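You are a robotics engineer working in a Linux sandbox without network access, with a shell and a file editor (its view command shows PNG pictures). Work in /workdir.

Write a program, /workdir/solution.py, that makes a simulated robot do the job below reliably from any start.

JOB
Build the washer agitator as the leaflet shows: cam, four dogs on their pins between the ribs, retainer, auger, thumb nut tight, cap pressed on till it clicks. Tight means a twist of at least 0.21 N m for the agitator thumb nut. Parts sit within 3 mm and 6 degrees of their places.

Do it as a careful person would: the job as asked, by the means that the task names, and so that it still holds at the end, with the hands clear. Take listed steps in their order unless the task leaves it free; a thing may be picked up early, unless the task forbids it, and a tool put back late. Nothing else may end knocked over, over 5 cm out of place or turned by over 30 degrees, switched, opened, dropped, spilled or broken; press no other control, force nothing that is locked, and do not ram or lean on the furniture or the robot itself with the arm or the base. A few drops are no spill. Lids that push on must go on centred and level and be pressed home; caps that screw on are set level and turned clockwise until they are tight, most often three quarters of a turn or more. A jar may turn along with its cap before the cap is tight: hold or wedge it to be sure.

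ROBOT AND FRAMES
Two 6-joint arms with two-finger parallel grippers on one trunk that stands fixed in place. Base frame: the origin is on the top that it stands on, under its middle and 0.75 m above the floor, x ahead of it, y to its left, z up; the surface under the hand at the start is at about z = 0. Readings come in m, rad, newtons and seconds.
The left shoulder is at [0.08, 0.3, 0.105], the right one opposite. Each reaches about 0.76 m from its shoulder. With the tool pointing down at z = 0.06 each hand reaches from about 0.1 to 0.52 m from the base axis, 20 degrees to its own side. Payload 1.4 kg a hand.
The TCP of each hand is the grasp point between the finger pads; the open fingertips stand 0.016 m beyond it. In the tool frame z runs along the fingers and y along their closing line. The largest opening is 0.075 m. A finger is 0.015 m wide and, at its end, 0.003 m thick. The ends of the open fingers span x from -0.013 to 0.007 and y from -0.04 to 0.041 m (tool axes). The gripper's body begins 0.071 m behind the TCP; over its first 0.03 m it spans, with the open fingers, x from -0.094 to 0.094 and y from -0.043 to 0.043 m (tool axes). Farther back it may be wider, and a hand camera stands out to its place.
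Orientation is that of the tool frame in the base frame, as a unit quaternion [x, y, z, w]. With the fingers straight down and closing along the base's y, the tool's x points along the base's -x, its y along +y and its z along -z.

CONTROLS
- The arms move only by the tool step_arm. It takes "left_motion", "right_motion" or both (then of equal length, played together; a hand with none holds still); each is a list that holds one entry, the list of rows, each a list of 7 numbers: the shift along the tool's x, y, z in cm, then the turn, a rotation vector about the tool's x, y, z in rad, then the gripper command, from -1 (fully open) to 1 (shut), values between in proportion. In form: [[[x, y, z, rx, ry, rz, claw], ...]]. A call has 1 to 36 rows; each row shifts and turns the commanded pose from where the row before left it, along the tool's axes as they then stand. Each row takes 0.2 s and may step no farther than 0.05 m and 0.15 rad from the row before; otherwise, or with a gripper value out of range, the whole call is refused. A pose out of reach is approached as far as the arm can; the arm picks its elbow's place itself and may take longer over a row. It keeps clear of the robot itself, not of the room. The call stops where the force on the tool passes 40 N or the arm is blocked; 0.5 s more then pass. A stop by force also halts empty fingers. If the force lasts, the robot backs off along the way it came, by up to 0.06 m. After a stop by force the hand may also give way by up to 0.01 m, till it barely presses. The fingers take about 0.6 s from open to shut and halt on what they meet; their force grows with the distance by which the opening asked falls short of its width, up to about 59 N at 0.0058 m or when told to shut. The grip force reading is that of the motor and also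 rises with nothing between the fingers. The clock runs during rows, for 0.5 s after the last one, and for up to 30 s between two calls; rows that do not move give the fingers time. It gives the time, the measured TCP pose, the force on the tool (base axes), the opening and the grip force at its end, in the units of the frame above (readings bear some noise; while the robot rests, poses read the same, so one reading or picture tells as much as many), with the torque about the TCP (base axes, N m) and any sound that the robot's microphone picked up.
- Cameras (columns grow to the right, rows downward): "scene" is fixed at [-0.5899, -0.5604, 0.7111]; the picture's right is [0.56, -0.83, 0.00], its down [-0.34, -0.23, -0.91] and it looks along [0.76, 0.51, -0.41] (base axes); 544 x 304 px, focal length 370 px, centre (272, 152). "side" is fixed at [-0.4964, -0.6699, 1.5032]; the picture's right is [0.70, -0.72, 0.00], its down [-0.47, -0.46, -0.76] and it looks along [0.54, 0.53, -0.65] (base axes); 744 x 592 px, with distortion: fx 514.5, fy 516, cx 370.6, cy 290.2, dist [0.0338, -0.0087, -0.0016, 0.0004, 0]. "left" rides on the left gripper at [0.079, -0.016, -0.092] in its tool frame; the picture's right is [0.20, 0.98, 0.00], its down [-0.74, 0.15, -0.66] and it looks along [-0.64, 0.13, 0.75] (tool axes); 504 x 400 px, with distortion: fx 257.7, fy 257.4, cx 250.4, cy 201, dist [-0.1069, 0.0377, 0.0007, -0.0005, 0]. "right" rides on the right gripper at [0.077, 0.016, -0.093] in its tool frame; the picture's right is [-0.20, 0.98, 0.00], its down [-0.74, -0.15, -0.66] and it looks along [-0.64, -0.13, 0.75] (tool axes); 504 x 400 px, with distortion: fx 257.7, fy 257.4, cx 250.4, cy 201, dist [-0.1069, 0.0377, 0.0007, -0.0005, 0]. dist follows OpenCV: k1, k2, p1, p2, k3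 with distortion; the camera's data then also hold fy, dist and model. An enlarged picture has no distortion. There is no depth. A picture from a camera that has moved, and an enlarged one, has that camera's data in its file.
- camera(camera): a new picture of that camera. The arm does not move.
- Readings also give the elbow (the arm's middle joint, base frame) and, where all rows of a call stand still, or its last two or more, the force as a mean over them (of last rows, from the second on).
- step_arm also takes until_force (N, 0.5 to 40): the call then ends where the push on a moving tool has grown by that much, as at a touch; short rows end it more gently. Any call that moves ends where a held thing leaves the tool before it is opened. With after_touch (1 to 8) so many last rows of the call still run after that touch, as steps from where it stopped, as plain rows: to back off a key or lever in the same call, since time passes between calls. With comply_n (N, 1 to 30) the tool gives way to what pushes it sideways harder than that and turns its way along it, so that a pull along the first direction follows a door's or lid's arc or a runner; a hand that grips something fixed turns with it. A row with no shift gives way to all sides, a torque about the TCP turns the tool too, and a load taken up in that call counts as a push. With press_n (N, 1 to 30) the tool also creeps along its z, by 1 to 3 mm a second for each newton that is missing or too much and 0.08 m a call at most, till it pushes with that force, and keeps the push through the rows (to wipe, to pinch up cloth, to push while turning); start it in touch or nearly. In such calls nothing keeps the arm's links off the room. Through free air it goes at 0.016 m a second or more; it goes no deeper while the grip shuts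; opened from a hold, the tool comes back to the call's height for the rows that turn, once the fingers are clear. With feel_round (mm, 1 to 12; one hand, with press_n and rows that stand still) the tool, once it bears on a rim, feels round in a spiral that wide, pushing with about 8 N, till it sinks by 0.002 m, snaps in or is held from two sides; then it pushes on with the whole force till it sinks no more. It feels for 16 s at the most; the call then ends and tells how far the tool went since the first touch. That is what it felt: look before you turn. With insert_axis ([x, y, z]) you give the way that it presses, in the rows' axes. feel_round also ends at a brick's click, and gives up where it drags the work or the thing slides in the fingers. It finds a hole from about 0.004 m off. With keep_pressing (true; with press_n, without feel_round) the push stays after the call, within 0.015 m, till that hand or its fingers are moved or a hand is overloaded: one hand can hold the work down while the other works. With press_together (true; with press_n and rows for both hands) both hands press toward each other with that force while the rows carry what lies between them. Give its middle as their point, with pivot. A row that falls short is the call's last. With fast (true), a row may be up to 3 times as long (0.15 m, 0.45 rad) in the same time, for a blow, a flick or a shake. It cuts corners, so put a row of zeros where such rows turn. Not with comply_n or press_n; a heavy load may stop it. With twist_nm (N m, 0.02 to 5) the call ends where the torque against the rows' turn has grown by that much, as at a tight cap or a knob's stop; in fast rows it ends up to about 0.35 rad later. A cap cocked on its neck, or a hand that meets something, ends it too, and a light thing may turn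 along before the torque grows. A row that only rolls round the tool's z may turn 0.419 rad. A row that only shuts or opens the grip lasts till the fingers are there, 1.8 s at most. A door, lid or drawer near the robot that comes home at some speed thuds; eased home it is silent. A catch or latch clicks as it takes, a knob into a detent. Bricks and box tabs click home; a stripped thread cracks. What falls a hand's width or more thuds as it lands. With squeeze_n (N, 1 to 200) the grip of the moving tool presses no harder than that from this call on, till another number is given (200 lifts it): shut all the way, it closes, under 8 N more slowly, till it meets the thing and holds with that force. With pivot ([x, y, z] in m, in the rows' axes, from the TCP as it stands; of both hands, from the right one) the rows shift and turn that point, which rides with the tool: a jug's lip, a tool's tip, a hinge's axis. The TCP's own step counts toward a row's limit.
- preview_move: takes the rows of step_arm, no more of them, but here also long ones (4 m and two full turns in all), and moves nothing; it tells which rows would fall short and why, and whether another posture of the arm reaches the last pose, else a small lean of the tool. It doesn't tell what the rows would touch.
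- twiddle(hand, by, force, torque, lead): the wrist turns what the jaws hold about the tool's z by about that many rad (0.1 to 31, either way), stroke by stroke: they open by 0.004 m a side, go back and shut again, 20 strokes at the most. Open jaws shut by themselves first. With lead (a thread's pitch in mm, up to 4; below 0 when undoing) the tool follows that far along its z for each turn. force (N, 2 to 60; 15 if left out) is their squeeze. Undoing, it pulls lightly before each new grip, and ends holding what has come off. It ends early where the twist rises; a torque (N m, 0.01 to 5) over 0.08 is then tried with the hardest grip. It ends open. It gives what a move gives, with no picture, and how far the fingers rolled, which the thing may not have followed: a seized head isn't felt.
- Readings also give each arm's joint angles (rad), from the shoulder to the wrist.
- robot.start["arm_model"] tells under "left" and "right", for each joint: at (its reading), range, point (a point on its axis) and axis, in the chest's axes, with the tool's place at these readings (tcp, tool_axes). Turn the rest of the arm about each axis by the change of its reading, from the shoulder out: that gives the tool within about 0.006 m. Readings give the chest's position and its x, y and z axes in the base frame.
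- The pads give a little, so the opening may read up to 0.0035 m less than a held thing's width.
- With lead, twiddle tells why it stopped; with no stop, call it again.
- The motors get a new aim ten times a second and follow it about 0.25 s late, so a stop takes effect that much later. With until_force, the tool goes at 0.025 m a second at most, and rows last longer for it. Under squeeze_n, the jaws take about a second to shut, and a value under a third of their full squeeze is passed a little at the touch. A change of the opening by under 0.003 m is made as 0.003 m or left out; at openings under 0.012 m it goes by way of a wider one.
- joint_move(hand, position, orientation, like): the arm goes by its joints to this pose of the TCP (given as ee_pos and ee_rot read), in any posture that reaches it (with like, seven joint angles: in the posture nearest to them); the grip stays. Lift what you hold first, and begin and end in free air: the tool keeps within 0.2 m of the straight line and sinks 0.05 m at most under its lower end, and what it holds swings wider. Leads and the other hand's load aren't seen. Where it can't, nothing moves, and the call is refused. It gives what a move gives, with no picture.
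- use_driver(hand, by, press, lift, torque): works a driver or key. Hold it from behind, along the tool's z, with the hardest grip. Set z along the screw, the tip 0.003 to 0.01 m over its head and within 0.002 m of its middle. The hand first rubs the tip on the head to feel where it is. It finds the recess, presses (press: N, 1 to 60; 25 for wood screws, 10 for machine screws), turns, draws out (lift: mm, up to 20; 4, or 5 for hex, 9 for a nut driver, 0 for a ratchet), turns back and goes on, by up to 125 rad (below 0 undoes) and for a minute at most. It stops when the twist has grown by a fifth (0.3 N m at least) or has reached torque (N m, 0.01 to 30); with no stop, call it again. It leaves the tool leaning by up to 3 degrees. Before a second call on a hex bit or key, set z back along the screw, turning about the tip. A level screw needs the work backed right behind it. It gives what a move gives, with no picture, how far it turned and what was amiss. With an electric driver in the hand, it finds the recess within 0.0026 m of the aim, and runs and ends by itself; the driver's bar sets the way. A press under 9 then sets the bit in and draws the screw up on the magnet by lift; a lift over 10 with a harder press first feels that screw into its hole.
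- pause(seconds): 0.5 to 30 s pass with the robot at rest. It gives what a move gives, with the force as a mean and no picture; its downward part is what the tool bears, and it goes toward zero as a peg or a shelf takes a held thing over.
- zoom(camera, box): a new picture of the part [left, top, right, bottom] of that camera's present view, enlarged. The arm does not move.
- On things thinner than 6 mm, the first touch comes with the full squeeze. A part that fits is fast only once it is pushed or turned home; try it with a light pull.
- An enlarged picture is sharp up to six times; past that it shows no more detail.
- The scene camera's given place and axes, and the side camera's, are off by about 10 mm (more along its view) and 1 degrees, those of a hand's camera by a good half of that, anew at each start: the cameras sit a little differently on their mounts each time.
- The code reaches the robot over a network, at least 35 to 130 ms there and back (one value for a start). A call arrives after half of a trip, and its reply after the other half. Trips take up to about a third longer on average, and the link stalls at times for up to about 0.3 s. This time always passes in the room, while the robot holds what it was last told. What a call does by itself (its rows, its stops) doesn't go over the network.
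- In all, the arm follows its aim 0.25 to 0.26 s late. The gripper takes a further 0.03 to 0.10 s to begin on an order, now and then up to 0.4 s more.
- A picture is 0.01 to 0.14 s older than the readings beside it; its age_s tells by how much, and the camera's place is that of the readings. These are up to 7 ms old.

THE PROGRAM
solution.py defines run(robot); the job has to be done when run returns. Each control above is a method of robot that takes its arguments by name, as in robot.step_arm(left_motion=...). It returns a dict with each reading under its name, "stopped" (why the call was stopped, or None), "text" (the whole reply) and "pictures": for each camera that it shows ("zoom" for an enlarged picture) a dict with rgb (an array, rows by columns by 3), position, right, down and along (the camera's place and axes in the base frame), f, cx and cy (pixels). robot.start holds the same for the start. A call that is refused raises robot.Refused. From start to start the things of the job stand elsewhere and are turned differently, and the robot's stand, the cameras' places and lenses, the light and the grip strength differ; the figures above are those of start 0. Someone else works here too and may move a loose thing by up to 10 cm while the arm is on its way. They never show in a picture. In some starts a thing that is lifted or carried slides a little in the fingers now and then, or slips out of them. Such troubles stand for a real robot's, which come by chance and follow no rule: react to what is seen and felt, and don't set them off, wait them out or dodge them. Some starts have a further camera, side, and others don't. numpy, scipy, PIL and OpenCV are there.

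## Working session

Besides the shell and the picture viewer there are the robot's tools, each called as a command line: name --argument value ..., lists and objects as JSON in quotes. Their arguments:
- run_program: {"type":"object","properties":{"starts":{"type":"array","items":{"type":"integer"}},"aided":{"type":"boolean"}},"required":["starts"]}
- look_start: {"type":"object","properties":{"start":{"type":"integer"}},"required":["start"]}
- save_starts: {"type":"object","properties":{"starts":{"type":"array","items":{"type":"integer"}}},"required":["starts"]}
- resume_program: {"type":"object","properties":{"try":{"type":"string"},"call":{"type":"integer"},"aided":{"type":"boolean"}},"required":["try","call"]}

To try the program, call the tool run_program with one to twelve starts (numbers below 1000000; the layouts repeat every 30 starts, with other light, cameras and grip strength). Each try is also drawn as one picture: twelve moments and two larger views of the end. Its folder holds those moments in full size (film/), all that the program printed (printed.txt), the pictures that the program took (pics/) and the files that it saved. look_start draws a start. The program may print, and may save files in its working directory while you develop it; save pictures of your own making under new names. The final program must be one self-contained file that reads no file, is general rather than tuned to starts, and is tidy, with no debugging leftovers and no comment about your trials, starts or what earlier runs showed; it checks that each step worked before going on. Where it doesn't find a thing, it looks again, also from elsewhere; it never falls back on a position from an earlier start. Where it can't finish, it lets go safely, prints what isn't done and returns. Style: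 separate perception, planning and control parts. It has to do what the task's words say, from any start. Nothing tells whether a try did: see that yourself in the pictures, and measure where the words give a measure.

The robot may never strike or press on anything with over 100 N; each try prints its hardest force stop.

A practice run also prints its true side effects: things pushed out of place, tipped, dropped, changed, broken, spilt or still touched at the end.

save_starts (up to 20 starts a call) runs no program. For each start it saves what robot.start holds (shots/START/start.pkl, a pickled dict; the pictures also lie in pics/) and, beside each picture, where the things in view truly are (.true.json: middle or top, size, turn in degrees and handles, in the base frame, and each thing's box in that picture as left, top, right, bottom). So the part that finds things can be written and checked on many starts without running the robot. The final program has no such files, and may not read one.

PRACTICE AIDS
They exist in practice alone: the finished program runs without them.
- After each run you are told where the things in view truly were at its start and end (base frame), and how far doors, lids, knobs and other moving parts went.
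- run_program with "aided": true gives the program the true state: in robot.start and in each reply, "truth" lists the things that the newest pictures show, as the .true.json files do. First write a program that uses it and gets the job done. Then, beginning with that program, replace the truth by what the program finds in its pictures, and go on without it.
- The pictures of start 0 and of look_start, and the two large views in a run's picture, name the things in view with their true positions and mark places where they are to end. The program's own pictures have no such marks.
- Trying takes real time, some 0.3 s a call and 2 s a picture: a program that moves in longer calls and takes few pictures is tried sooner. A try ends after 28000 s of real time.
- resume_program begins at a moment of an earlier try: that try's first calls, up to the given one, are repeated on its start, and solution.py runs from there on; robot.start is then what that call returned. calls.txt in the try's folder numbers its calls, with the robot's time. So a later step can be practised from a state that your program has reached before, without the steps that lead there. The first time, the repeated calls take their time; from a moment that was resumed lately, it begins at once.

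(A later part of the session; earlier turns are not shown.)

```bash
cd /workdir; cat src/50_planning.py src/60_control.py
```

```text
# ======================================================================================
# Planning
# ======================================================================================

FAR_EDGE = 0.43  # the hands avoid the back of the table, where the leaflet and other tall things stand
MAST = (0, 0, 0.06, 0, 1)  # a cylinder: x, y, radius, bottom, top
WRIST_RADIUS = 0.065
JOINT_ROOM = 0.03
JOINT_SWEEP = (1, 1, 1, 0.6, 0.6, 0.4)  # how far each joint moves the hand, in proportion
HOVER = 35 * MM
GAPE = 15 * MM  # how much wider than a part the fingers open to take it,
RELEASE = 8 * MM  # and to let it go


def symmetries(kind):
    return ANY_TURN[::max(1, kind.period // 15)]


def rests(kind, tilt):
    """Poses, on the ground at the origin, in which a part is tilted by so much the way that the fingers can tip it."""
    if not (tilt and kind.tipping_grasps):
        return ANY_TURN
    turns = [frame(turn=side * tilt * kind.tipping_grasps[0].tool[:3, 1]) for side in (-1, 1)]
    return np.vstack([ANY_TURN @ raised(turn, -apply(turn, kind.skin)[:, 2].min()) for turn in turns])


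def cylinders(things):
    rows = [MAST]
    for thing in things:
        for x, y, radius, bottom, top in np.array(thing.kind.bulk) * MM:
            low, high = apply(thing.pose, [(x, y, bottom), (x, y, top)])
            lean = radius * np.sin(tilt_of(thing.pose))
            rows.append((*(low + high)[:2] / 2, radius + norm((high - low)[:2]) / 2,
                         min(low[2], high[2]) - lean, max(low[2], high[2]) + lean))
    return np.array(rows)


def hand_points(opening, lens):
    """Points over the fingers, the palm, the wrist and the camera, in the tool's frame."""
    heights, backs, thicknesses = np.array(FINGER_SECTIONS[::-1]).T
    finger = [(x, y, z) for z in np.linspace(16, -57, 9) for y in (0, np.interp(z, heights, thicknesses))
              for x in np.linspace(np.interp(z, heights, backs), 6, 2 + int((16 - z) / 9))]
    palm = grid(np.linspace(*PALM[0], 9), np.linspace(*PALM[1], 8), PALM[2][1:])
    wrist = [ring(34, z, 10) - (44, 0, 0) for z in (-90, -130, -170, -210)]
    camera = lens / MM + (9, 0, -9) + np.vstack([22 * unit(grid(*[(-1, 0, 1)] * 3)), [(-35, 0, -8), (-60, 0, -10)]])
    return np.vstack([*both_fingers(finger, opening), palm, *wrist, camera]) * MM


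def clearance(poses, points, obstacles):
    """For each pose, the least distance from the points that it carries to the obstacles."""
    placed = apply(poses, points).astype(np.float32)
    least = np.full(len(poses), 0.1)
    low, high = placed.min((0, 1)) - 0.03, placed.max((0, 1)) + 0.03
    for x, y, radius, bottom, top in obstacles:
        if low[0] - radius < x < high[0] + radius and low[1] - radius < y < high[1] + radius and top > low[2]:
            beside = np.hypot(placed[..., 0] - x, placed[..., 1] - y) - radius
            least = np.minimum(least, np.maximum(beside, np.abs(placed[..., 2] - (top + bottom) / 2)
                                                 - (top - bottom) / 2).min(1))
    return least


def joint_line(start, end):
    return np.linspace(start, end, 2 + int(np.abs((end - start) * JOINT_SWEEP).max() / 0.03))


def shortest_way(stops, is_free, budget=400):
    """Joint angles from the first stop to the second by way of others; lines are checked only when needed."""
    lengths = norm((stops[:, None] - stops) * JOINT_SWEEP) + 0.05
    ways, queue = {0: stops[:1]}, []

    def leave(stop, cost):
        for other in range(len(stops)):
            so_far = cost + lengths[stop, other]
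            heapq.heappush(queue, (so_far + 1.5 * lengths[other, 1], so_far, stop, other))

    leave(0, 0)
    while queue and budget and 1 not in ways:
        _, cost, last, stop = heapq.heappop(queue)
        if stop not in ways:
            budget -= 1
            line = joint_line(stops[last], stops[stop])
            if is_free(line):
                ways[stop] = np.vstack([ways[last], line[1:]])
                leave(stop, cost)
    return ways.get(1)


class Planner:
    """Chooses poses and ways for one arm."""

    def __init__(self, model, mount):
        self.model, self.mount = model, mount
        self.random = np.random.default_rng(0)

    def body(self, opening, load=None):
        points = hand_points(opening, self.mount[:3, 3])
        return points if load is None else np.vstack([points, apply(load.pose, load.kind.skin)])

    def overreach(self, joints, placed):
        """How far the wrist, or the points placed by these joint angles, come beyond the far edge."""
        wrists = self.model.true_wrists(joints)
        return np.maximum(placed[..., 0].max(1), wrists[..., 0].max(1) + WRIST_RADIUS) - FAR_EDGE

    def merit(self, poses, body, obstacles, lift=0.0, least=2 * MM, least_room=JOINT_ROOM, overreach=0.2):
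        """How good it is to have the hand at each pose and up to lift over it; -inf where it cannot be."""
        joints, room = self.model.solve(poses)
        if lift:
            room = np.minimum(room, self.model.solve(raised(poses, lift))[1])
        merit = np.full(len(poses), -np.inf)
        ok = room > least_room
        if ok.any():
            clear = clearance(poses[ok], body, obstacles)
            if lift:
                clear = np.minimum(clear, clearance(raised(poses[ok], lift / 2), body, obstacles))
            placed = apply(poses[ok], body)
            bulky = placed[:, body[:, 2] < -0.05, 2].min(1) > 19 * MM
            beyond = np.maximum(self.overreach(joints[ok], placed), 0)
            merit[ok] = np.where((clear > least) & bulky & (beyond <= overreach),
                                 np.minimum(room[ok] / 0.15, 1) + np.minimum(clear / 0.01, 1) - beyond / 0.02
                                 - 0.1 * np.abs(joints[ok, 5]), -np.inf)
        return merit

    def viewpoints(self, point, distances, body, obstacles):
        """Poses from which the camera sees a point clear of the fingers, the best first."""
        sight = self.mount[:3, :3] @ unit(np.array([0, -0.27, 1]))
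        azimuth = self.model.azimuth(point)
        poses = np.array([hand_frame(point, azimuth + heading * DEG, pitch * DEG)
                          @ frame(-self.mount[:3, 3] - far * sight)
                          for heading, pitch, far in grid(range(-120, 121, 20), range(-10, 41, 10), distances)])
        return self.in_free_air(poses, body, obstacles)

    def outlooks(self, body, obstacles):
        """Poses all round the shoulder from which to look the table over."""
        foot = frame(self.model.points[0] * (1, 1, 0))
        heights = body[:, 2].max() + np.array((0.135, 0.185, 0.22))
        places = np.array([foot @ spin(azimuth * DEG) @ frame((radius, 0, height), (0, -lean * DEG, 0))
                           for azimuth, radius, height, lean
                           in grid(range(-80, 81, 20), (0.16, 0.22, 0.28, 0.34), heights, (0, 17, 34))])
        turns = np.array([hand_frame((0, 0, 0), *angles * DEG) for angles in grid(range(-105, 106, 35), (-20, 0, 20))])
        return self.in_free_air(np.vstack(places[:, None] @ turns), body, obstacles)

    def in_free_air(self, poses, body, obstacles):
        """Those poses that keep well clear of everything, the best first."""
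        merit = self.merit(poses, body, obstacles, least=20 * MM, overreach=0) - 0.5 * norm(poses[:, :2, 2])
        merit[poses[:, 2, 3] < 0.06] = -np.inf
        return poses[np.argsort(-merit)[:np.isfinite(merit).sum()]]

    def transfer(self, thing, options, goals, lift, obstacles):
        """Of some grasps, the best both to take a thing and to have it at one of the goals (and lift over it).

        Gives the merit, the grasp, and the spin of the thing's own frame that goes with it.
        """
        best = (-np.inf, None, None)
        pose, turns = resting(thing.pose), symmetries(thing.kind)
        for grasp in options:
            tools, body = pose @ turns @ grasp.tool, self.body(grasp.width + GAPE)
            here = self.merit(tools, body, obstacles, HOVER) - np.abs(tools[:, 2, 1])
            here[apply(tools, body)[..., 2].min(1) < thing.ground[2] - 0.5 * MM] = -np.inf
            if here.max() > -np.inf:
                there = self.merit(goals @ grasp.tool, self.body(grasp.width + RELEASE), obstacles, lift).max()
                merit = here.max() + there - norm(grasp.tool[:2, 2])
                best = max(best, (merit, grasp, turns[here.argmax()]), key=lambda option: option[0])
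        return best

    def route(self, start, goal, body, obstacles):
        """Joint angles along a short, free way to a pose."""
        (end,), (room,) = self.model.solve(goal[None])
        if room < 0:
            raise Setback("a pose is out of reach")

        def clear(joints):
            poses = self.model.true_poses(joints)
            placed = apply(poses, body)
            return np.c_[np.minimum(clearance(poses, body, obstacles), placed[..., 2].min(1) - 0.011),
                         15 * MM - self.overreach(joints, placed)]

        def free(joints):
            """The margins, to things and to the far edge, narrow toward an end that is itself close to them."""
            margins = (slack + norm(joints[:, None] - (start, end))[..., None] * (0.02, 0.04)).min(1)
            return np.all(clear(joints) > np.minimum(15 * MM, margins), 1)

        slack = clear(np.array([start, end])) - 2 * MM
        if free(joint_line(start, end)).all():
            return joint_line(start, end)
        for scatter in (0.15, 0.3, 0.45):
            stops = start + np.clip(self.random.uniform(-0.2, 1.2, (250, 1)), 0, 1) * (end - start)
            stops += self.random.normal((0, -0.5, 0, 0, 0, 0), (1, 1, 1, 1, 0.5, 2), stops.shape) * scatter
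            stops = np.clip(stops, *(self.model.limits + (0.05, -0.05)).T)
            way = shortest_way(np.vstack([start, end, stops[free(stops)]]),
                               lambda line: free(line[::4]).all() and free(line).all())
            if way is not None:
                return way
        raise Setback("no free way for the arm")


# ======================================================================================
# Control
# ======================================================================================

STRIDE = 2.5 * MM  # of a step toward a touch
SEATED = 2.5 * MM  # a part that comes to rest lower than this over its seat is in


class Link:
    """The robot, its latest readings and what it has heard."""

    def __init__(self, robot):
        self.robot, self.readings = robot, robot.start
        self.sounds = ""

    def call(self, control, **arguments):
        try:
            reply = getattr(self.robot, control)(**arguments)
        except self.robot.Refused as refusal:
            raise Setback(f"{control} was refused: {refusal}") from refusal
        if "left_ee_pos" in reply:
            self.readings = reply
        self.sounds += f" {reply.get('heard') or ''}".rstrip()
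        return reply


class Arm:
    """One arm with its hand and camera. Poses given to it and by it are true ones, not readings."""

    def __init__(self, link, hand):
        self.link, self.hand = link, hand
        self.model = ArmModel(link.robot.start, hand)
        self.aim = self.read_pose
        self.claw = -1.0
        self.load = None  # the Thing in the fingers, posed in the tool's frame
        self.lens = self.link.call("camera", camera=hand)["pictures"][hand]
        axes = Rotation.from_matrix(np.transpose([self.lens[axis] for axis in ("right", "down", "along")]))
        self.given_mount = inverse(self.read_pose) @ frame(self.lens["position"], axes.as_rotvec())
        self.mount = camera_mount([self.lens], self.given_mount)

    def reading(self, name):
        return np.array(self.link.readings[f"{self.hand}_{name}"], float)

    @property
    def read_pose(self):
        return frame(self.reading("ee_pos"), Rotation.from_quat(self.reading("ee_rot")).as_rotvec())

    @property
    def joints(self):
        return self.reading("joint angles")[JOINTS]

    @property
    def opening(self):
        return float(self.reading("opening"))

    @property
    def tool(self):
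        return self.model.corrected(self.joints[None], self.read_pose)[0]

    def preview(self):
        """What the hand's camera can see, as a view in the tool's frame whose picture is out of date."""
        return View(self.lens, self.mount, [(hand_cover(self.opening), np.eye(4))])

    def look(self, point=None, radius=None):
        """A view from the hand's camera: all of it, or enlarged round a point."""
        whole = self.preview().seen_from(inverse(self.tool))
        if point is None:
            return View(self.link.call("camera", camera=self.hand)["pictures"][self.hand], whole.camera, whole.covers)
        half = whole.size / 2 * np.clip(radius / whole.pixel_size(point) / (whole.size[1] / 2), 1 / 5, 1)
        middle = np.clip(whole.pixels(point), half, whole.size - half)
        reply = self.link.call("zoom", camera=self.hand, box=np.r_[middle - half, middle + half].tolist())
        return View(reply["pictures"]["zoom"], whole.camera, whole.covers)

    def follow(self, aims, **options):
        """Leads the commanded pose through these readings, one row each; tells whether twist_nm stopped it."""
        stops = [self.aim]
        for aim in aims:
            start, step = stops[-1], offset(aim, stops[-1])
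            count = 1 + int(max(norm(step[:3]) / 0.048, norm(step[3:]) / 0.145))
            stops += [nudge(start, step * (i + 1) / count) for i in range(count)]
        stops = np.array(stops)
        steps = offset(inverse(stops[:-1]) @ stops[1:], np.eye(4)) * (100, 100, 100, 1, 1, 1)
        rows = np.c_[steps, np.full(len(steps), self.claw)].tolist()
        for first in range(0, len(rows), 36):
            reply = self.link.call("step_arm", **{f"{self.hand}_motion": [rows[first:first + 36]]}, **options)
            self.aim = self.read_pose if reply["stopped"] else stops[min(first + 36, len(rows))]
            if reply["stopped"] and "twist_nm" in options and "torque" in reply["stopped"]:
                return True
            if reply["stopped"]:
                raise Setback(f"the {self.hand} arm was stopped: {reply['stopped']}")
            lag = offset(self.aim, self.read_pose)
            if not options and (norm(lag[:3]) > 25 * MM or norm(lag[3:]) > 10 * DEG):
                raise Setback(f"the {self.hand} arm fell short of its aim")
        return False

    def relax(self):
        """Sets the commanded pose to the present one."""
        self.aim = self.read_pose
        self.link.call("joint_move", hand=self.hand, position=self.aim[:3, 3].tolist(),
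                       orientation=Rotation.from_matrix(self.aim[:3, :3]).as_quat().tolist(),
                       like=self.reading("joint angles").tolist())

    def drive(self, path, speed, lead=np.zeros(6)):
        """Moves along rows of joint angles, easing in and out, the commanded pose being ahead by lead."""
        poses = self.model.read_poses(path)
        steps = offset(poses[1:], poses[:-1])
        rows = np.r_[0, np.cumsum(np.maximum(norm(steps[:, :3]) / (0.2 * speed), norm(steps[:, 3:]) / 0.11) + 1e-9)]
        ticks = np.linspace(0, 1, 2 + int(1.3 * rows[-1]))[1:]
        at = rows[-1] * (ticks - 0.25 * np.sin(2 * np.pi * ticks) / (2 * np.pi))
        aims = self.model.read_poses(np.transpose([np.interp(at, rows, joint) for joint in path.T]))
        self.follow([nudge(aim, lead) for aim in aims])

    def glide(self, goal, speed=0.06):
        """Moves the tool in a straight line, making up for the present sag if it carries a load."""
        start = self.tool
        joints, room = self.model.solve(np.array([nudge(start, share * offset(goal, start))
                                                  for share in np.linspace(0, 1, 8)]))
        if room[1:].min() < -0.02:
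            raise Setback("a pose is out of reach")
        self.drive(joints, speed, offset(self.aim, self.read_pose) * bool(self.load))

    def swing(self, centre, angle, sink=0.0, **options):
        """Turns the hand about the vertical through a point while it sinks, keeping up any push."""
        poses = [frame(centre - share * sink * UP, share * angle * UP) @ frame(-centre) @ self.tool
                 for share in np.linspace(0, 1, 2 + int(abs(angle) / (7.5 * DEG)))]
        aims = self.model.read_poses(self.model.solve(np.array(poses))[0])
        return self.follow([nudge(aim, offset(self.aim, aims[0])) for aim in aims[1:]], **options)

    def miss(self, goal, point):
        """The step from the tool's pose to the goal, the shift being that of a point in the tool's frame."""
        return offset(goal @ frame(point), self.tool @ frame(point))

    def shift_aim(self, step, point=np.zeros(3)):
        self.follow([nudge(self.aim @ frame(point), step) @ frame(-point)])

    def settle(self, goal, point=np.zeros(3), within=0.7 * MM):
        """Works off what the soft joints leave of the way to a goal."""
        for _ in range(10):
            miss = self.miss(goal, point)
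            if norm(miss[:3] * (1, 1, 0.6)) < within and norm(miss[3:]) < 1 * DEG:
                return
            miss[:3] *= min(1, 5 * MM / norm(miss[:3]))
            self.shift_aim(miss * (0.8, 0.8, 0.8, 0.5, 0.5, 0.5), point)

    def lower(self, goal, point, leeway=3 * MM):
        """Steps down toward a goal, steering by leeway at most, till the hand is held up; gives its height."""
        high, low = self.model.read_poses(self.model.solve(np.array([self.tool, raised(self.tool, -0.02)]))[0])
        stride = offset(low @ frame(point), high @ frame(point)) * STRIDE / 0.02
        heights, steered = [], np.zeros(6)
        while True:
            miss = self.miss(goal, point)
            heights.append(-miss[2])
            if heights[-1] < -6 * MM or len(heights) > 3 and heights[-4] - heights[-1] < STRIDE:
                return heights[-1]
            steer = steered + miss * (0.5, 0.5, 0, 0, 0, 0)
            steer *= min(1, leeway / (norm(steer) + 1e-9))
            self.shift_aim(stride + steer - steered, point)
            steered = steer

    def wiggle(self, radius):
        """Circles round the commanded place, so that a part on the edge of its hole slides in."""
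        self.follow([frame(shift) @ self.aim for shift in ring(radius, 0, 10)] * 2 + [self.aim])

    def insert(self, goal, point):
        """Lowers a part into a close fit, wiggling where it catches; gives its height over the goal."""
        height = self.lower(goal, point)
        for radius in (2.5 * MM, 4 * MM, 5.5 * MM):
            if height < SEATED:
                break
            self.wiggle(radius)
            if -self.miss(goal, point)[2] < height - 1.5 * MM:
                height = self.lower(goal, point, leeway=0)
        return height

    def twist(self):
        """The torque about the vertical, as a mean over a moment at rest."""
        self.follow([self.aim] * 3)
        return self.reading("torque")[2]

    def push_down(self, force):
        down = self.read_pose[:3, :3].T @ -UP
        self.follow([self.aim] * 15, press_n=force, insert_axis=down.tolist(), keep_pressing=True)

    def open(self, opening):
        self.claw = float(np.clip(1 - 2 * opening / FULL_OPENING, -1, 1))
        self.follow([self.aim] * 2)

    def shut(self, squeeze):
        self.claw = 1.0
        self.follow([self.aim] * 3, squeeze_n=squeeze)
```

```bash
cd /workdir; cat src/70_skills.py
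```

```text
# ======================================================================================
# Skills of one arm
# ======================================================================================

BOARD = 8 * MM  # the height of the parts boards' floors
ROUGH = np.r_[[15 * MM] * 3, [4 * DEG] * 2, 10 * DEG]  # doubts about poses: before the arm is calibrated,
STANDING = np.r_[5 * MM, 5 * MM, 3 * MM, 0.6 * DEG, 0.6 * DEG, 10 * DEG]  # of a thing that stands upright,
LEANING = np.r_[[5 * MM] * 3, [4 * DEG] * 3]  # of one that does not,
HELD = np.r_[3 * MM, 1 * MM, 3 * MM, 2 * DEG, 5 * DEG, 5 * DEG]  # and of one in the fingers, in the tool's axes
SQUEEZE = 25  # N
FIRM_SQUEEZE = 50
FIRST_HEADING = 20 * DEG  # of the hand that sets the nut on
SNUG = 0.15  # N m of twist that end a stroke
TIGHT = 0.3  # N m of twist beyond what the idle joints read


class Worker:
    """Looks for things, takes them, turns them and fits them together with one arm."""

    def __init__(self, arm, scene):
        self.arm, self.scene = arm, scene
        self.planner = Planner(arm.model, arm.mount)
        self.side = 1 if arm.hand == "left" else -1
        self.vacated = np.zeros(3)  # the last place on the table that a thing was taken from

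    # ---- getting about

    def obstacles(self, *spared):
        anywhere = [(0, 0, 1, 0, thing.kind.height + BOARD / 2) for thing in self.scene.sought]
        return np.vstack([cylinders(self.scene.things(*spared)), *anywhere])

    def body(self):
        return self.planner.body(self.arm.opening, self.arm.load)

    def facing(self, point, heading=0.0):
        """A level frame at a point, turned by heading from the way that the arm reaches for it."""
        return frame(point, (self.arm.model.azimuth(point) + heading) * UP)

    def travel(self, goal):
        path = self.planner.route(self.arm.joints, goal, self.body(), self.obstacles())
        self.arm.drive(path, 0.12 if self.arm.load else 0.18)

    def rise(self, least=HOVER):
        """Goes straight up by least, and on till the hand is clear of everything or can go no higher."""
        heights = np.arange(0, 0.16, 0.005)
        poses = np.array([raised(self.arm.tool, height) for height in heights])
        reached = max(1, np.sum(np.minimum.accumulate(self.arm.model.solve(poses)[1]) > -0.01))
        clear = (heights > least - MM) & (clearance(poses, self.body(), self.obstacles()) > 10 * MM)
        self.arm.glide(poses[np.r_[clear[:reached - 1], True].argmax()])

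    def park(self):
        goal = hand_frame((0.27, 0.36 * self.side, 0.2), 0, 14 * DEG)
        if norm(self.arm.miss(goal, np.zeros(3))[:3]) > 15 * MM:
            self.travel(goal)

    def go_to_any(self, poses):
        """Goes to the first of a few poses to which there is a way; tells whether there was one."""
        for pose in poses[:4]:
            try:
                path = self.planner.route(self.arm.joints, pose, self.body(), self.obstacles())
            except Setback:
                continue
            self.arm.drive(path, 0.18)
            return True
        return False

    def go_to_see(self, point, distances):
        return self.go_to_any(self.planner.viewpoints(point, distances, self.body(), self.obstacles()))

    # ---- looking

    def close_up(self, thing, border=8 * MM):
        return self.arm.look(thing.middle, thing.kind.radius + border)

    def sight(self, thing, spread=STANDING, reach=8 * MM):
        """Measures a thing anew where it is thought to be; gives the fit, or None if it is not there."""
        view = self.close_up(thing, reach).behind(self.scene.things(thing) + ([self.held()] if self.arm.load else []))
        sway = 40 if thing.kind is CAM else 8 if thing.kind.period else 0
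        turns = [angle * DEG * thing.pose[:3, 2] for angle in range(-sway, sway + 1, 8)]
        fit = track(view, thing.kind.shape, resting(thing.pose), LEANING if leans(thing.pose) else spread, reach, turns)
        if fit.score < GOOD_FIT:
            return None
        thing.move_to(fit.pose)
        return fit

    def sight_anyhow(self, thing):
        """Measures a thing anew that may lie any way up; gives the fit, or None if it is not there."""
        view = self.close_up(thing, 8 * MM + 0.4 * thing.kind.radius).behind(self.scene.things(thing))
        fit = fit_anyhow(view, thing.kind, thing.middle)
        if fit.score < GOOD_FIT:
            return None
        thing.move_to(fit.pose)
        return fit

    def confirm(self, thing, reach=8 * MM, anyhow=False):
        """Measures a thing anew that has to be there."""
        if not (self.sight_anyhow(thing) if anyhow else self.sight(thing, reach=reach)):
            if thing in self.scene.standing:
                self.scene.lose(thing)
            raise Setback(f"the {thing.kind.name} is not where it was")

    def is_new(self, thing):
        """Whether a thing stands apart from all known ones."""
        known = cylinders(self.scene.things())
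        return np.all(norm(known[:, :2] - thing.middle[:2]) > known[:, 2] + 4 * MM)

    def search(self, wanted, spread=STANDING, floors=(0, BOARD), anyhow=False):
        """Looks the table over, each time from where most of the likely places show, till these things are found."""
        radius, height = np.max([thing.kind.patch for thing in wanted], 0) * MM
        marks = np.vstack([ring(0.8 * radius + 12 * MM, 0, 4), height * UP])
        poses, preview = self.planner.outlooks(self.body(), self.obstacles()), self.arm.preview()
        if not len(poses):
            return
        shown = np.array([preview.seen_from(inverse(pose)).overlooks(PLACES, marks) for pose in poses])
        joints, unseen = self.arm.model.solve(poses)[0], np.ones(len(PLACES))
        for _ in range(8):
            likely = sum((1 + (norm(PLACES[:, :2] - thing.pose[:2, 3]) / 0.1) ** 2) ** -2 for thing in wanted)
            effort = norm((joints - self.arm.joints) * JOINT_SWEEP)
            if not wanted or not self.go_to_any(poses[np.argsort(-(shown @ (likely * unseen)) / (6 + effort))]):
                return
            view = self.arm.look()
            for kind in sorted({thing.kind for thing in wanted}, key=KINDS.index):
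                fallen = anyhow and kind.upset
                found = self.find_fallen(view, kind) if fallen else self.find_upright(view, kind, spread, floors)
                for thing, seen in zip([thing for thing in wanted if thing.kind is kind], found):
                    self.scene.find(thing, seen.pose)
            wanted = [thing for thing in wanted if thing in self.scene.sought]
            unseen[view.overlooks(PLACES, marks)] *= 0.5
            unseen[view.behind(self.scene.things()).overlooks(PLACES, marks)] *= 0.2

    def find_upright(self, view, kind, spread, floors):
        """Yields the upright things of a kind that a view shows, but for known ones."""
        for fit in detect(view.behind(self.scene.things()), kind, floors, spread):
            seen = Thing(kind, fit.pose)
            if self.is_new(seen) and self.sight(seen, spread):
                yield seen

    def find_fallen(self, view, kind):
        """Yields the likeliest thing of a kind that a view shows, but for known ones, however it lies."""
        def in_line(thing, others):
            eye = view.camera[:3, 3]
            return any(norm(np.cross(other.middle - eye, unit(thing.middle - eye))) < kind.radius for other in others)

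        known, tried, found = [thing for thing in self.scene.things() if thing.kind is kind], [], []
        for pose in likely_places(view, kind, (0, BOARD, 3 * BOARD), 0.1):
            seen = Thing(kind, pose)
            if len(tried) < 3 and not in_line(seen, known + tried):
                tried.append(Thing(kind, pose))
                fit = self.sight_anyhow(seen)
                if fit and fit.score > SURE_FIT and not in_line(seen, known):
                    found.append((fit.score, seen))
        if found:
            yield max(found, key=lambda find: find[0])[1]

    def calibrate(self, kind, floor):
        """Learns the errors of the joints from views of one thing in very different postures."""
        arm, scene, postures = self.arm, self.scene, []
        thing, = [thing for thing in scene.sought + scene.standing if thing.kind is kind]
        landmark = Thing(kind, thing.pose)
        for _ in range(14):
            if thing in scene.sought:
                self.search([thing], ROUGH, floor + np.arange(-20, 21, 8) * MM)
                if thing in scene.sought:
                    raise Setback(f"the {kind.name} was not found")
                landmark = Thing(kind, thing.pose)
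            elif len(postures) == 7:
                return
            elif postures:
                poses = self.planner.viewpoints(thing.middle, kind.radius + np.array((0.14, 0.18, 0.22)),
                                                self.body(), self.obstacles())
                joints = arm.model.solve(poses)[0]
                novelty = norm((joints[:, None] - np.array(postures)) * (2, 1, 1, 2, 2, 0.7)).min(1)
                self.travel(poses[novelty.argmax()])
            fit = self.sight(thing, ROUGH, 25 * MM if len(postures) < 3 else 12 * MM)
            if fit is None:
                scene.lose(thing)
                continue
            postures.append(arm.joints)
            axes = np.kron(np.eye(2), arm.tool[:3, :3])
            landmark.pose = frame((*fit.pose[:2, 3], floor), yaw_of(fit.pose) * UP)
            arm.model.learn(arm.joints, arm.read_pose, inverse(arm.tool) @ fit.pose, axes.T @ fit.information @ axes,
                            landmark)
            thing.move_to(landmark.pose)
        raise Setback(f"the {arm.hand} arm could not be calibrated")

    # ---- taking and putting down

    def held(self):
        """The thing in the fingers, as it is posed in the room."""
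        return Thing(self.arm.load.kind, self.arm.tool @ self.arm.load.pose)

    def sight_load(self):
        """Measures anew how the load sits in the fingers; tells whether it was seen there."""
        load = self.arm.load
        view = self.close_up(self.held()).behind(self.scene.things()).seen_from(self.arm.tool)
        for reach, sway in ((6, 8), (14, 32)):
            turns = [(0, angle * DEG, 0) for angle in range(-sway, sway + 1, 8)]
            fit = track(view, load.kind.shape, load.pose, HELD * reach / 6, reach * MM, turns)
            if fit.score > GOOD_FIT:
                load.pose = fit.pose
                return True
        return False

    def confirm_load(self):
        if not self.sight_load():
            raise Setback(f"the {self.arm.load.kind.name} is not in the fingers as it should be")

    def descend(self, goal):
        """Lowers the open fingers round a thing."""
        over = frame(15 * MM * unit(UP - goal[2, 1] * goal[:3, 1])) @ goal
        self.arm.glide(over)
        self.arm.settle(over, within=1.5 * MM)
        self.arm.glide(goal)

    def close_on(self, goal, width, squeeze=SQUEEZE):
        """Settles at a pose and shuts the fingers on a thing of this width."""
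        arm = self.arm
        arm.settle(goal, within=1 * MM)
        arm.shut(squeeze)
        if not width - 4 * MM < arm.opening < width + 2 * MM:
            raise Setback(f"the fingers stand {arm.opening / MM:.0f} mm apart, not {width / MM:.0f} mm")

    def ease(self, thing, options, goals, lift, spared=None):
        """How well a thing can be taken with one of these grasps and be had at one of the goals."""
        return self.planner.transfer(thing, options, goals, lift, self.obstacles(spared or thing))[0]

    def take(self, thing, options, goals, lift):
        """Picks a thing up in such a way that it can be had at one of the goals and lift over it."""
        arm = self.arm
        for _ in range(3):
            _, grasp, turn = self.planner.transfer(thing, options, goals, lift, self.obstacles(thing))
            if grasp is None:
                raise Setback(f"no grasp suits the {thing.kind.name}")
            planned = thing.pose = thing.pose @ turn
            arm.open(grasp.width + GAPE)
            self.travel(raised(planned @ grasp.tool, HOVER))
            self.confirm(thing, reach=18 * MM)
            if apart(thing.pose, planned) < 13 * MM:
                break
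        self.descend(resting(thing.pose) @ grasp.tool)
        self.close_on(resting(thing.pose) @ grasp.tool, grasp.width)
        self.scene.standing.remove(thing)
        if thing.pose[2, 3] < 2 * BOARD and not leans(thing.pose):
            self.vacated = thing.pose[:3, 3]
        arm.load = Thing(thing.kind, inverse(arm.tool) @ thing.pose)
        arm.load.pose[1, 3] = inverse(grasp.tool)[1, 3]
        self.rise()
        self.confirm_load()

    def goal_merits(self, goals, lift):
        """How well poses for the load suit the hand. The margins of the plan may be used up by now."""
        tools, body = goals @ inverse(self.arm.load.pose), self.planner.body(self.arm.opening + RELEASE)
        return self.planner.merit(tools, body, self.obstacles(), lift, least=-1 * MM, least_room=0)

    def best_goal(self, goals, lift):
        """The index of the pose for the load that suits the hand best."""
        merit = self.goal_merits(goals, lift)
        if merit.max() == -np.inf:
            raise Setback(f"the {self.arm.load.kind.name} cannot be brought to its place as it is held")
        return merit.argmax()

    def release(self):
        """Takes the load as standing where it is; gives it."""
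        thing, self.arm.load = self.held(), None
        self.scene.standing.append(thing)
        return thing

    def let_go(self):
        self.arm.relax()
        self.arm.open(self.arm.opening + RELEASE)
        self.rise()

    def put_down(self, goals):
        arm = self.arm
        goal = goals[self.best_goal(goals, HOVER)]
        self.travel(raised(goal, HOVER) @ inverse(arm.load.pose))
        self.sight_load()
        tool = goal @ inverse(arm.load.pose)
        arm.glide(raised(tool, 8 * MM))
        arm.settle(raised(tool, 8 * MM), arm.load.pose[:3, 3], 2 * MM)
        arm.lower(tool, arm.load.pose[:3, 3])
        thing = self.release()
        self.let_go()
        self.confirm(thing, anyhow=leans(goal))
        return thing

    def recover(self):
        """Gets the hand into free air, keeping only what it had lifted."""
        arm = self.arm
        arm.relax()
        if arm.load:
            arm.shut(SQUEEZE)
            if arm.opening < 5 * MM:
                self.scene.lose(self.release())
        if not arm.load:
            arm.open(max(arm.opening + RELEASE, 30 * MM) if arm.claw == 1 else arm.opening)
        self.rise(HOVER if arm.tool[2, 3] < 0.05 else 0)

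    # ---- assembling

    def thread_on(self, guide, seats, fitting):
        """Lowers the load onto one of these seats, given in the guide's frame; gives that seat."""
        arm = self.arm
        seat = seats[self.best_goal(levelled(guide.pose) @ seats, fitting.clear)]

        def tool_at(height):
            mouth = levelled(guide.pose @ raised(seat, fitting.mouth))
            return raised(mouth, height - fitting.mouth) @ inverse(arm.load.pose)

        def hover(height, within):
            if abs(arm.miss(tool_at(height), arm.load.pose[:3, 3])[2]) > 3 * MM:
                arm.glide(tool_at(height))
            arm.settle(tool_at(height), arm.load.pose[:3, 3], within)

        self.travel(tool_at(fitting.clear))
        self.confirm_load()
        self.best_goal(levelled(guide.pose) @ seat[None], fitting.clear)
        hover(fitting.clear, 1.5 * MM)
        for height in [*fitting.looks, *[fitting.looks[-1]] * 2]:
            hover(height, 1.5 * MM)
            if height != fitting.clear:
                self.confirm_load()
            self.confirm(guide, reach=12 * MM)
            if height == fitting.looks[-1]:
                hover(fitting.mouth + 3 * MM, 0.7 * MM)
                if arm.insert(tool_at(0), arm.load.pose[:3, 3]) < SEATED:
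                    return seat
                arm.relax()
        raise Setback(f"the {arm.load.kind.name} does not go down onto its seat")

    def check_seat(self, part, guide, seat):
        """Makes sure by sight, from a second place if need be, that a part lies in its seat."""
        if self.seen_seated(part, guide, seat):
            return
        if self.go_to_see(part.middle, part.kind.radius + np.array((0.14, 0.17, 0.2))):
            if self.seen_seated(part, guide, seat):
                return
        self.confirm(part)
        raise Setback(f"the {part.kind.name} does not lie in its seat")

    def seen_seated(self, part, guide, seat):
        fit = self.sight(part)
        if fit is None or not self.sight(guide):
            return False
        miss = offset(fit.pose, levelled(guide.pose) @ seat)
        aside = norm(np.cross(miss[:3], unit(fit.pose[:3, 3] - (self.arm.tool @ self.arm.mount)[:3, 3])))
        return aside < 3.2 * MM and norm(miss[:3]) < 6 * MM and (part.kind is not DOG or abs(miss[5]) < 4.5 * DEG)

    def widest_arc(self, centre, options):
        """The grasp with which the hand can turn farthest about a point, and its headings at that arc's ends."""
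        def end(grasp, side):
            headings = side * np.arange(0, 81, 5) * DEG
            tools = np.array([self.facing(centre, heading) @ grasp.tool for heading in headings])
            _, room = self.arm.model.solve(tools)
            return headings[max(0, np.sum(np.minimum.accumulate(room) > 2 * JOINT_ROOM) - 1)]

        def merit(arc):
            grasp, first, last = arc
            _, (room,) = self.arm.model.solve(raised(self.facing(centre) @ grasp.tool, HOVER)[None])
            return room > 0, first - last

        return max(((grasp, end(grasp, 1), end(grasp, -1)) for grasp in options), key=merit)

    def grip_to_turn(self, thing, grasp, heading, squeeze=SQUEEZE):
        """Grips a round thing on the shaft; the fingers may be round it already."""
        def tool_at(heading):
            return self.facing(thing.pose[:3, 3], heading) @ grasp.tool

        if norm(self.arm.miss(tool_at(heading), np.zeros(3))[:3]) > 15 * MM:
            self.arm.open(grasp.width + GAPE)
            self.travel(raised(tool_at(0), 25 * MM))
            self.confirm(thing)
            self.descend(tool_at(0))
            self.arm.swing(thing.pose[:3, 3], heading)
        self.confirm(thing)
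        self.close_on(tool_at(heading), grasp.width, squeeze)

    def turn_cam(self, cam, angle):
        grasp, first, last = self.widest_arc(cam.pose[:3, 3], HUB_GRASPS)
        angle = np.clip(angle, last - first, first - last)
        self.grip_to_turn(cam, grasp, (first + last - angle) / 2)
        self.arm.swing(cam.pose[:3, 3], angle)
        cam.move_to(cam.pose @ spin(angle))
        self.let_go()
        self.confirm(cam)

    def shift_base(self, base, step):
        """Lifts the base by its shaft and sets it down a step away; the arm sags by half of the lift."""
        arm, lift = self.arm, 32 * MM * UP
        self.grip_to_turn(base, self.widest_arc(base.pose[:3, 3], BASE.grasps)[0], 0, FIRM_SQUEEZE)
        start = arm.tool
        shifts = np.vstack([np.linspace(0 * UP, lift, 8), np.linspace(lift, lift + step, 16),
                            np.linspace(lift + step, step, 10)])
        arm.follow([frame(shift) @ arm.aim for shift in shifts])
        base.move_to(frame(offset(arm.tool, start)[:3] * (1, 1, 0)) @ base.pose)
        self.let_go()
        self.confirm(base, reach=20 * MM)

    def start_thread(self, auger, seats):
        """Sets the nut on the shaft and gives it a first turn, till a light pull shows that the thread has taken."""
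        arm, load = self.arm, self.arm.load
        arm.shut(FIRM_SQUEEZE)
        for _ in range(4):
            self.thread_on(auger, seats, FITTINGS[NUT])
            nut = self.release()
            _, _, last = self.widest_arc(nut.pose[:3, 3], [Grasp(inverse(load.pose), arm.opening)])
            arm.swing(nut.pose[:3, 3], last - FIRST_HEADING, 3 * MM)
            arm.relax()
            height = arm.tool[2, 3]
            arm.shift_aim(np.r_[8 * MM * UP, 0, 0, 0])
            if arm.tool[2, 3] < height + 4.5 * MM:
                return nut
            self.scene.standing.remove(nut)
            arm.load = load
        raise Setback("the nut's thread does not take")

    def tighten(self, centre, idle):
        """Creeps on till the twist, less what the idle joints read, shows the nut to be tight."""
        twists = [0.0]
        for _ in range(20):
            self.arm.swing(centre, -2 * DEG)
            twists.append(self.arm.twist() - idle)
            if np.mean(twists[-2:]) > TIGHT:
                return True
        return False

    def screw_home(self, nut):
        """Turns the nut clockwise, stroke by stroke, till it is tight."""
        arm, idle = self.arm, [0.1]
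        grasp, first, last = self.widest_arc(nut.pose[:3, 3], NUT.grasps)
        for _ in range(50):
            self.grip_to_turn(nut, grasp, first, FIRM_SQUEEZE)
            centre, start = nut.pose[:3, 3], arm.tool
            snug = arm.swing(centre, last - first, 1.5 * MM, twist_nm=SNUG)
            if not snug:
                idle.append(arm.reading("torque")[2])
            elif self.tighten(centre, np.percentile(idle, 70)):
                self.let_go()
                return
            arm.open(grasp.width + RELEASE)
            arm.relax()
            arm.swing(centre, offset(start, arm.tool)[5] % (2 * np.pi))
        raise Setback("the nut does not get tight")

    def press_home(self, cap):
        """Pushes on the middle of the cap with the shut fingertips, harder and harder, till it clicks."""
        arm = self.arm

        def tool_at(height):
            top = self.facing(cap.pose[:3, 3] + (CAP.height + height) * UP)
            return top @ hand_frame((0, 0, 0), 0, 12 * DEG) @ frame(-FINGERTIPS)

        arm.shut(SQUEEZE)
        self.travel(tool_at(12 * MM))
        self.confirm(cap)
        arm.settle(tool_at(6 * MM), FINGERTIPS, 1 * MM)
        arm.lower(tool_at(0), FINGERTIPS)
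        for force in (10, 14, 18, 22, 26, 30, 30):
            arm.push_down(force)
            if self.has_clicked():
                break
        arm.relax()
        arm.glide(tool_at(15 * MM))
        if not self.has_clicked():
            raise Setback("the cap has not clicked")

    def has_clicked(self):
        return "snap" in self.arm.link.sounds or "click" in self.arm.link.sounds
```

```bash
cd /workdir; cat src/80_job.py; ls runs/033_start64
```

```text
# ======================================================================================
# The job
# ======================================================================================

TABLE = ((0, 360), (0, 0.2), (0.6, 2))  # its colour
MIDDLE = np.array((0.23, 0.05, 0))  # of the table, between the arms
ATTEMPTS = 8
REST_TILTS = np.array((0, 20, 30, 90, 102, 112, 180)) * DEG  # from which a part that is let go comes to lie on a face


class Job:
    def __init__(self, robot):
        self.link, self.scene = Link(robot), Scene()
        self.left, self.right = self.workers = [Worker(Arm(self.link, hand), self.scene) for hand in ("left", "right")]
        self.busy = self.right  # the other arm is parked
        self.middle_view = None
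        self.setbacks = 0  # in the present step
        self.steps = [("find the base", self.prepare_right),
                      ("find the parts", self.prepare_left),
                      ("fit the cam", lambda: self.fit(CAM)),
                      *((f"fit dog {number + 1}", self.fit_dog) for number in range(DOG.count)),
                      ("fit the retainer", lambda: self.fit(RETAINER)),
                      ("fit the auger", lambda: self.fit(AUGER)),
                      ("start the thumb nut", self.start_nut),
                      ("tighten the thumb nut", self.tighten_nut),
                      ("set the cap on", self.set_cap_on),
                      ("press the cap home", self.press_cap),
                      ("take the hands away", self.clear_hands)]

    def run(self):
        while self.steps and self.attempt(*self.steps[0]):
            del self.steps[0]
        if self.steps:
            self.withdraw()
            print("Not done:", "; ".join(name for name, _ in self.steps))
        else:
            print("The agitator is built.")

    def attempt(self, name, step):
        for self.setbacks in range(ATTEMPTS):
            try:
                if self.setbacks:
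                    self.busy.recover()
                if self.middle_view:
                    self.take_stock(doubt_base=self.setbacks > 0)
                    self.empty_hands()
                    self.place_base()
                step()
                return True
            except (Setback, ValueError) as setback:  # the latter when a search for the best has nothing to choose from
                print(f"Trying to {name}: {setback}.")
        return False

    def withdraw(self):
        for action in (self.busy.recover, self.empty_hands, self.clear_hands):
            try:
                action()
            except (Setback, ValueError) as setback:
                print(f"Withdrawing: {setback}.")

    def use(self, worker):
        if worker is not self.busy:
            self.busy.park()
            self.busy = worker
        return worker

    def clear_hands(self):
        self.busy.park()

    # ---- knowing where things are

    def prepare_right(self):
        for worker in (self.right, self.left):
            shoulder = worker.arm.model.points[0]
            place = shoulder + 0.24 * unit((worker.arm.tool[:3, 3] - shoulder) * (1, 1, 0))
            worker.arm.glide(hand_frame((*place[:2], 0.205), worker.arm.model.azimuth(place), 16 * DEG), 0.12)
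        self.right.calibrate(BASE, 0)
        self.right.search([thing for thing in self.scene.sought if thing.pose[1, 3] < 0])

    def prepare_left(self):
        self.use(self.left).calibrate(CAM, BOARD)
        self.take_stock()
        if not self.use(self.left).go_to_see(MIDDLE, (0.3, 0.34, 0.38)):
            raise Setback("the middle of the table cannot be seen")
        self.middle_view = self.left.arm.look()

    def take_stock(self, doubt_base=False):
        """Finds what is sought, first with the nearer arm and then with either."""
        for base in self.scene.loose(BASE) if doubt_base else ():
            if self.use(self.right).go_to_see(base.pose[:3, 3] + 0.05 * UP, (0.24, 0.28, 0.32)):
                if not self.right.sight(base, reach=20 * MM):
                    self.scene.lose(base)
                    self.right.rise(0)
        for either in (False, True):
            for worker in self.workers:
                wanted = [thing for thing in self.scene.sought if either or thing.pose[1, 3] * worker.side > 0]
                if wanted:
                    self.use(worker).search(wanted, anyhow=bool(self.middle_view))
        if self.scene.sought:
            raise Setback(f"the {self.scene.sought[0].kind.name} is nowhere to be seen")

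    # ---- getting a part into the right hand

    def room_at(self, spots, part):
        """How far a part would stay from all else at these places."""
        others = cylinders(self.scene.things(*part.with_riders()))
        gaps = norm(spots[:, None, :2] - others[:, :2]) - others[:, 2]
        return gaps.min(1) - norm(part.kind.skin[:, :2]).max()

    def free_spots(self, part):
        """Bare places for a part, well apart: those in easy reach of both hands first, others after setbacks."""
        spots = grid(np.arange(0.15, 0.37, 0.01), np.arange(-0.04, 0.17, 0.01), (0,))
        spots = spots[self.room_at(spots, part) > 5 * MM]
        merit = 3 * np.minimum(self.room_at(spots, part), 0.06)
        merit -= np.maximum(*(norm(spots[:, :2] - worker.arm.model.points[0, :2]) for worker in self.workers))
        for radius in (15, 30, 45, 55):
            merit += 2 * self.middle_view.share_of_colour(TABLE, spots[:, None] + ring(radius * MM, 0, 24))
        chosen = []
        for spot in spots[np.argsort(-merit)[:np.sum(merit > merit.max() - 0.4)]]:
            if all(norm(spot - other) > 25 * MM for other in chosen):
                chosen.append(spot)
        return list(np.roll(chosen[:8], -(self.setbacks // 2), 0))

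    def relays(self, part, goals, lift):
        """Ways to move a part, the best first: a worker, its grasps, and poses that suit the right hand."""
        kind, places = part.kind, []
        for options in (kind.grasps, kind.spare_grasps):
            for number, spot in enumerate(self.free_spots(part)):
                poses = frame(spot) @ ANY_TURN
                if number == len(places):
                    ease = np.array([self.right.ease(Thing(kind, pose), kind.grasps, goals, lift, part)
                                     for pose in (poses if kind is DOG else poses[:1])])
                    places.append(poses[np.resize(ease > ease.max() - 0.25, len(poses))])
                if len(places[number]):
                    yield from ((worker, options, places[number]) for worker in self.workers)
        for spot in self.free_spots(part):
            if norm(spot[:2] - part.pose[:2, 3]) > 20 * MM:
                for worker in self.workers:
                    yield worker, kind.grasps + kind.spare_grasps, frame(spot) @ ANY_TURN

    def rightings(self, part):
        """Ways to set down a part that has fallen over: so tilted that it rocks onto its foot, else onto its side."""
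        if part.kind.tipping_grasps and tilt_of(part.pose) > 45 * DEG:
            spots = self.free_spots(part) + [part.ground] * int(part.ground[2] < 1.5 * BOARD)
            for tilt, spot in itertools.product(REST_TILTS[:-1], spots):
                poses = (frame(spot) @ rests(part.kind, tilt))[self.tippable(part, spot) if tilt > 45 * DEG else ...]
                if len(poses):
                    yield from ((worker, part.kind.tipping_grasps, poses) for worker in self.workers)

    def tippable(self, part, spot):
        """Which of the ways to lie on its side at a spot let a hand stand a part up."""
        lying, rocking = (frame(spot) @ rests(part.kind, tilt * DEG) for tilt in (90, 30))
        good = np.zeros(len(lying), bool)
        for worker, grasp in itertools.product(self.workers, part.kind.tipping_grasps):
            hand = worker.planner.body(grasp.width + GAPE), worker.obstacles(part)
            if worker.planner.merit(rocking @ grasp.tool, *hand, HOVER).max() > -np.inf:
                good |= worker.planner.merit(lying @ grasp.tool, *hand, HOVER) > 1.8
        return good

    def fetch(self, kind, goals, lift):
        """The right hand takes a part; if it cannot as the part lies, that is first set down on a better spot."""
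        part = min(self.scene.loose(kind), key=lambda thing: apart(thing.pose, goals[0]))
        for _ in range(4):
            if part.pose[1, 3] < 0.17 and self.right.ease(part, kind.grasps, goals, lift) > -np.inf:
                break
            for worker, options, poses in itertools.chain(self.rightings(part), self.relays(part, goals, lift)):
                if worker.ease(part, options, poses, HOVER) > -np.inf:
                    self.use(worker).take(part, options, poses, HOVER)
                    part = worker.put_down(poses)
                    break
        self.use(self.right).take(part, kind.grasps, goals, lift)

    def empty_hands(self):
        """Sets down what a hand still holds, where it came from or else on a free spot."""
        for worker in [worker for worker in self.workers if worker.arm.load]:
            load = worker.arm.load
            spots = np.array([worker.vacated, *self.free_spots(load)])
            for tilt, spot in itertools.product(REST_TILTS, spots[self.room_at(spots, load) > -5 * MM]):
                poses = frame(spot) @ rests(load.kind, tilt)
                if worker.goal_merits(poses, HOVER).max() > -np.inf:
                    self.use(worker).put_down(poses)
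                    break
            else:
                raise Setback(f"there is no place for the {load.kind.name}")

    def place_base(self):
        """Moves the base a little if it stands too near the right shoulder, or too far back, to be built on."""
        def slack(spots):
            return np.minimum(norm(spots[..., :2] - self.right.arm.model.points[1, :2]) - 0.2, 0.385 - spots[..., 0])

        base, = self.scene.loose(BASE)
        place = base.pose[:3, 3]
        if slack(place) < 0 and not self.scene.fitted(AUGER):
            spots = place + grid(*[np.arange(-0.12, 0.12, 0.005)] * 2, (0,))
            room = np.minimum(self.room_at(spots, base), self.room_at((spots + place) / 2, base))
            spots = spots[(slack(spots) > 0.02) & (room > 0)]
            if len(spots):
                spot = min(spots, key=lambda spot: 2 * norm(spot - place) + norm(spot - MIDDLE))
                self.use(self.right).shift_base(base, spot - place)

    # ---- the steps

    def fit(self, kind, seats=None):
        fitting = FITTINGS[kind]
        (guide,), seats = self.scene.fitted(fitting.guide), fitting.seats if seats is None else seats
        self.fetch(kind, levelled(guide.pose) @ seats, fitting.clear)
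        seat = self.right.thread_on(guide, seats, fitting)
        part = self.right.release()
        self.right.let_go()
        self.right.check_seat(part, guide, seat)
        self.scene.join(part, guide)
        part.move_to(frame((levelled(guide.pose) @ seat)[:3, 3], yaw_of(part.pose) * UP))

    def fit_dog(self):
        """Fits a dog to a free pin, first turning the cam if none of those suits the hand."""
        (cam,), planner = self.scene.fitted(CAM), self.right.planner
        free = np.array([seat for seat in DOG_SEATS
                         if all(apart(cam.pose @ seat, dog.pose) > 15 * MM for dog in cam.riders)])
        obstacles = self.right.obstacles(*cam.with_riders(), *self.scene.loose(DOG))

        def merit(angle):
            goals = levelled(cam.pose) @ spin(angle) @ free
            return max(planner.merit(goals @ grasp.tool, planner.body(grasp.width + RELEASE), obstacles,
                                     FITTINGS[DOG].clear).max() for grasp in DOG.grasps) - 0.4 * (angle != 0)

        angle = max(np.arange(-90, 91, 30) * DEG, key=merit)
        if angle:
            self.use(self.right).turn_cam(cam, angle)
        self.fit(DOG, free)

    def start_nut(self):
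        auger, = self.scene.fitted(AUGER)
        yaw = yaw_of(self.right.facing(auger.pose[:3, 3], FIRST_HEADING)) - yaw_of(auger.pose)
        seats = FITTINGS[NUT].seats[:1] @ spin(yaw)
        self.fetch(NUT, levelled(auger.pose) @ seats, FITTINGS[NUT].clear)
        self.scene.join(self.right.start_thread(auger, seats), auger)
        self.right.let_go()

    def tighten_nut(self):
        (auger,), (nut,) = self.scene.fitted(AUGER), self.scene.fitted(NUT)
        self.use(self.right).screw_home(nut)
        self.right.check_seat(nut, auger, frame(NUT_SEAT * UP))

    def set_cap_on(self):
        self.link.sounds = ""
        self.fit(CAP)

    def press_cap(self):
        (auger,), (cap,) = self.scene.fitted(AUGER), self.scene.fitted(CAP)
        self.use(self.right).press_home(cap)
        self.right.check_seat(cap, auger, FITTINGS[CAP].seats[0])


def run(robot):
    Job(robot).run()
calls.txt
film
film.png
fits
log.txt
pics
printed.txt
solution.py
state_c127.pkl
state_c2.pkl
state_c25.pkl
state_c260.pkl
state_r165.pkl
state_r184.pkl
state_r272.pkl
state_r288.pkl
state_r304.pkl
state_r321.pkl
state_r337.pkl
state_r353.pkl
state_r369.pkl
state_r385.pkl
truth.txt
```

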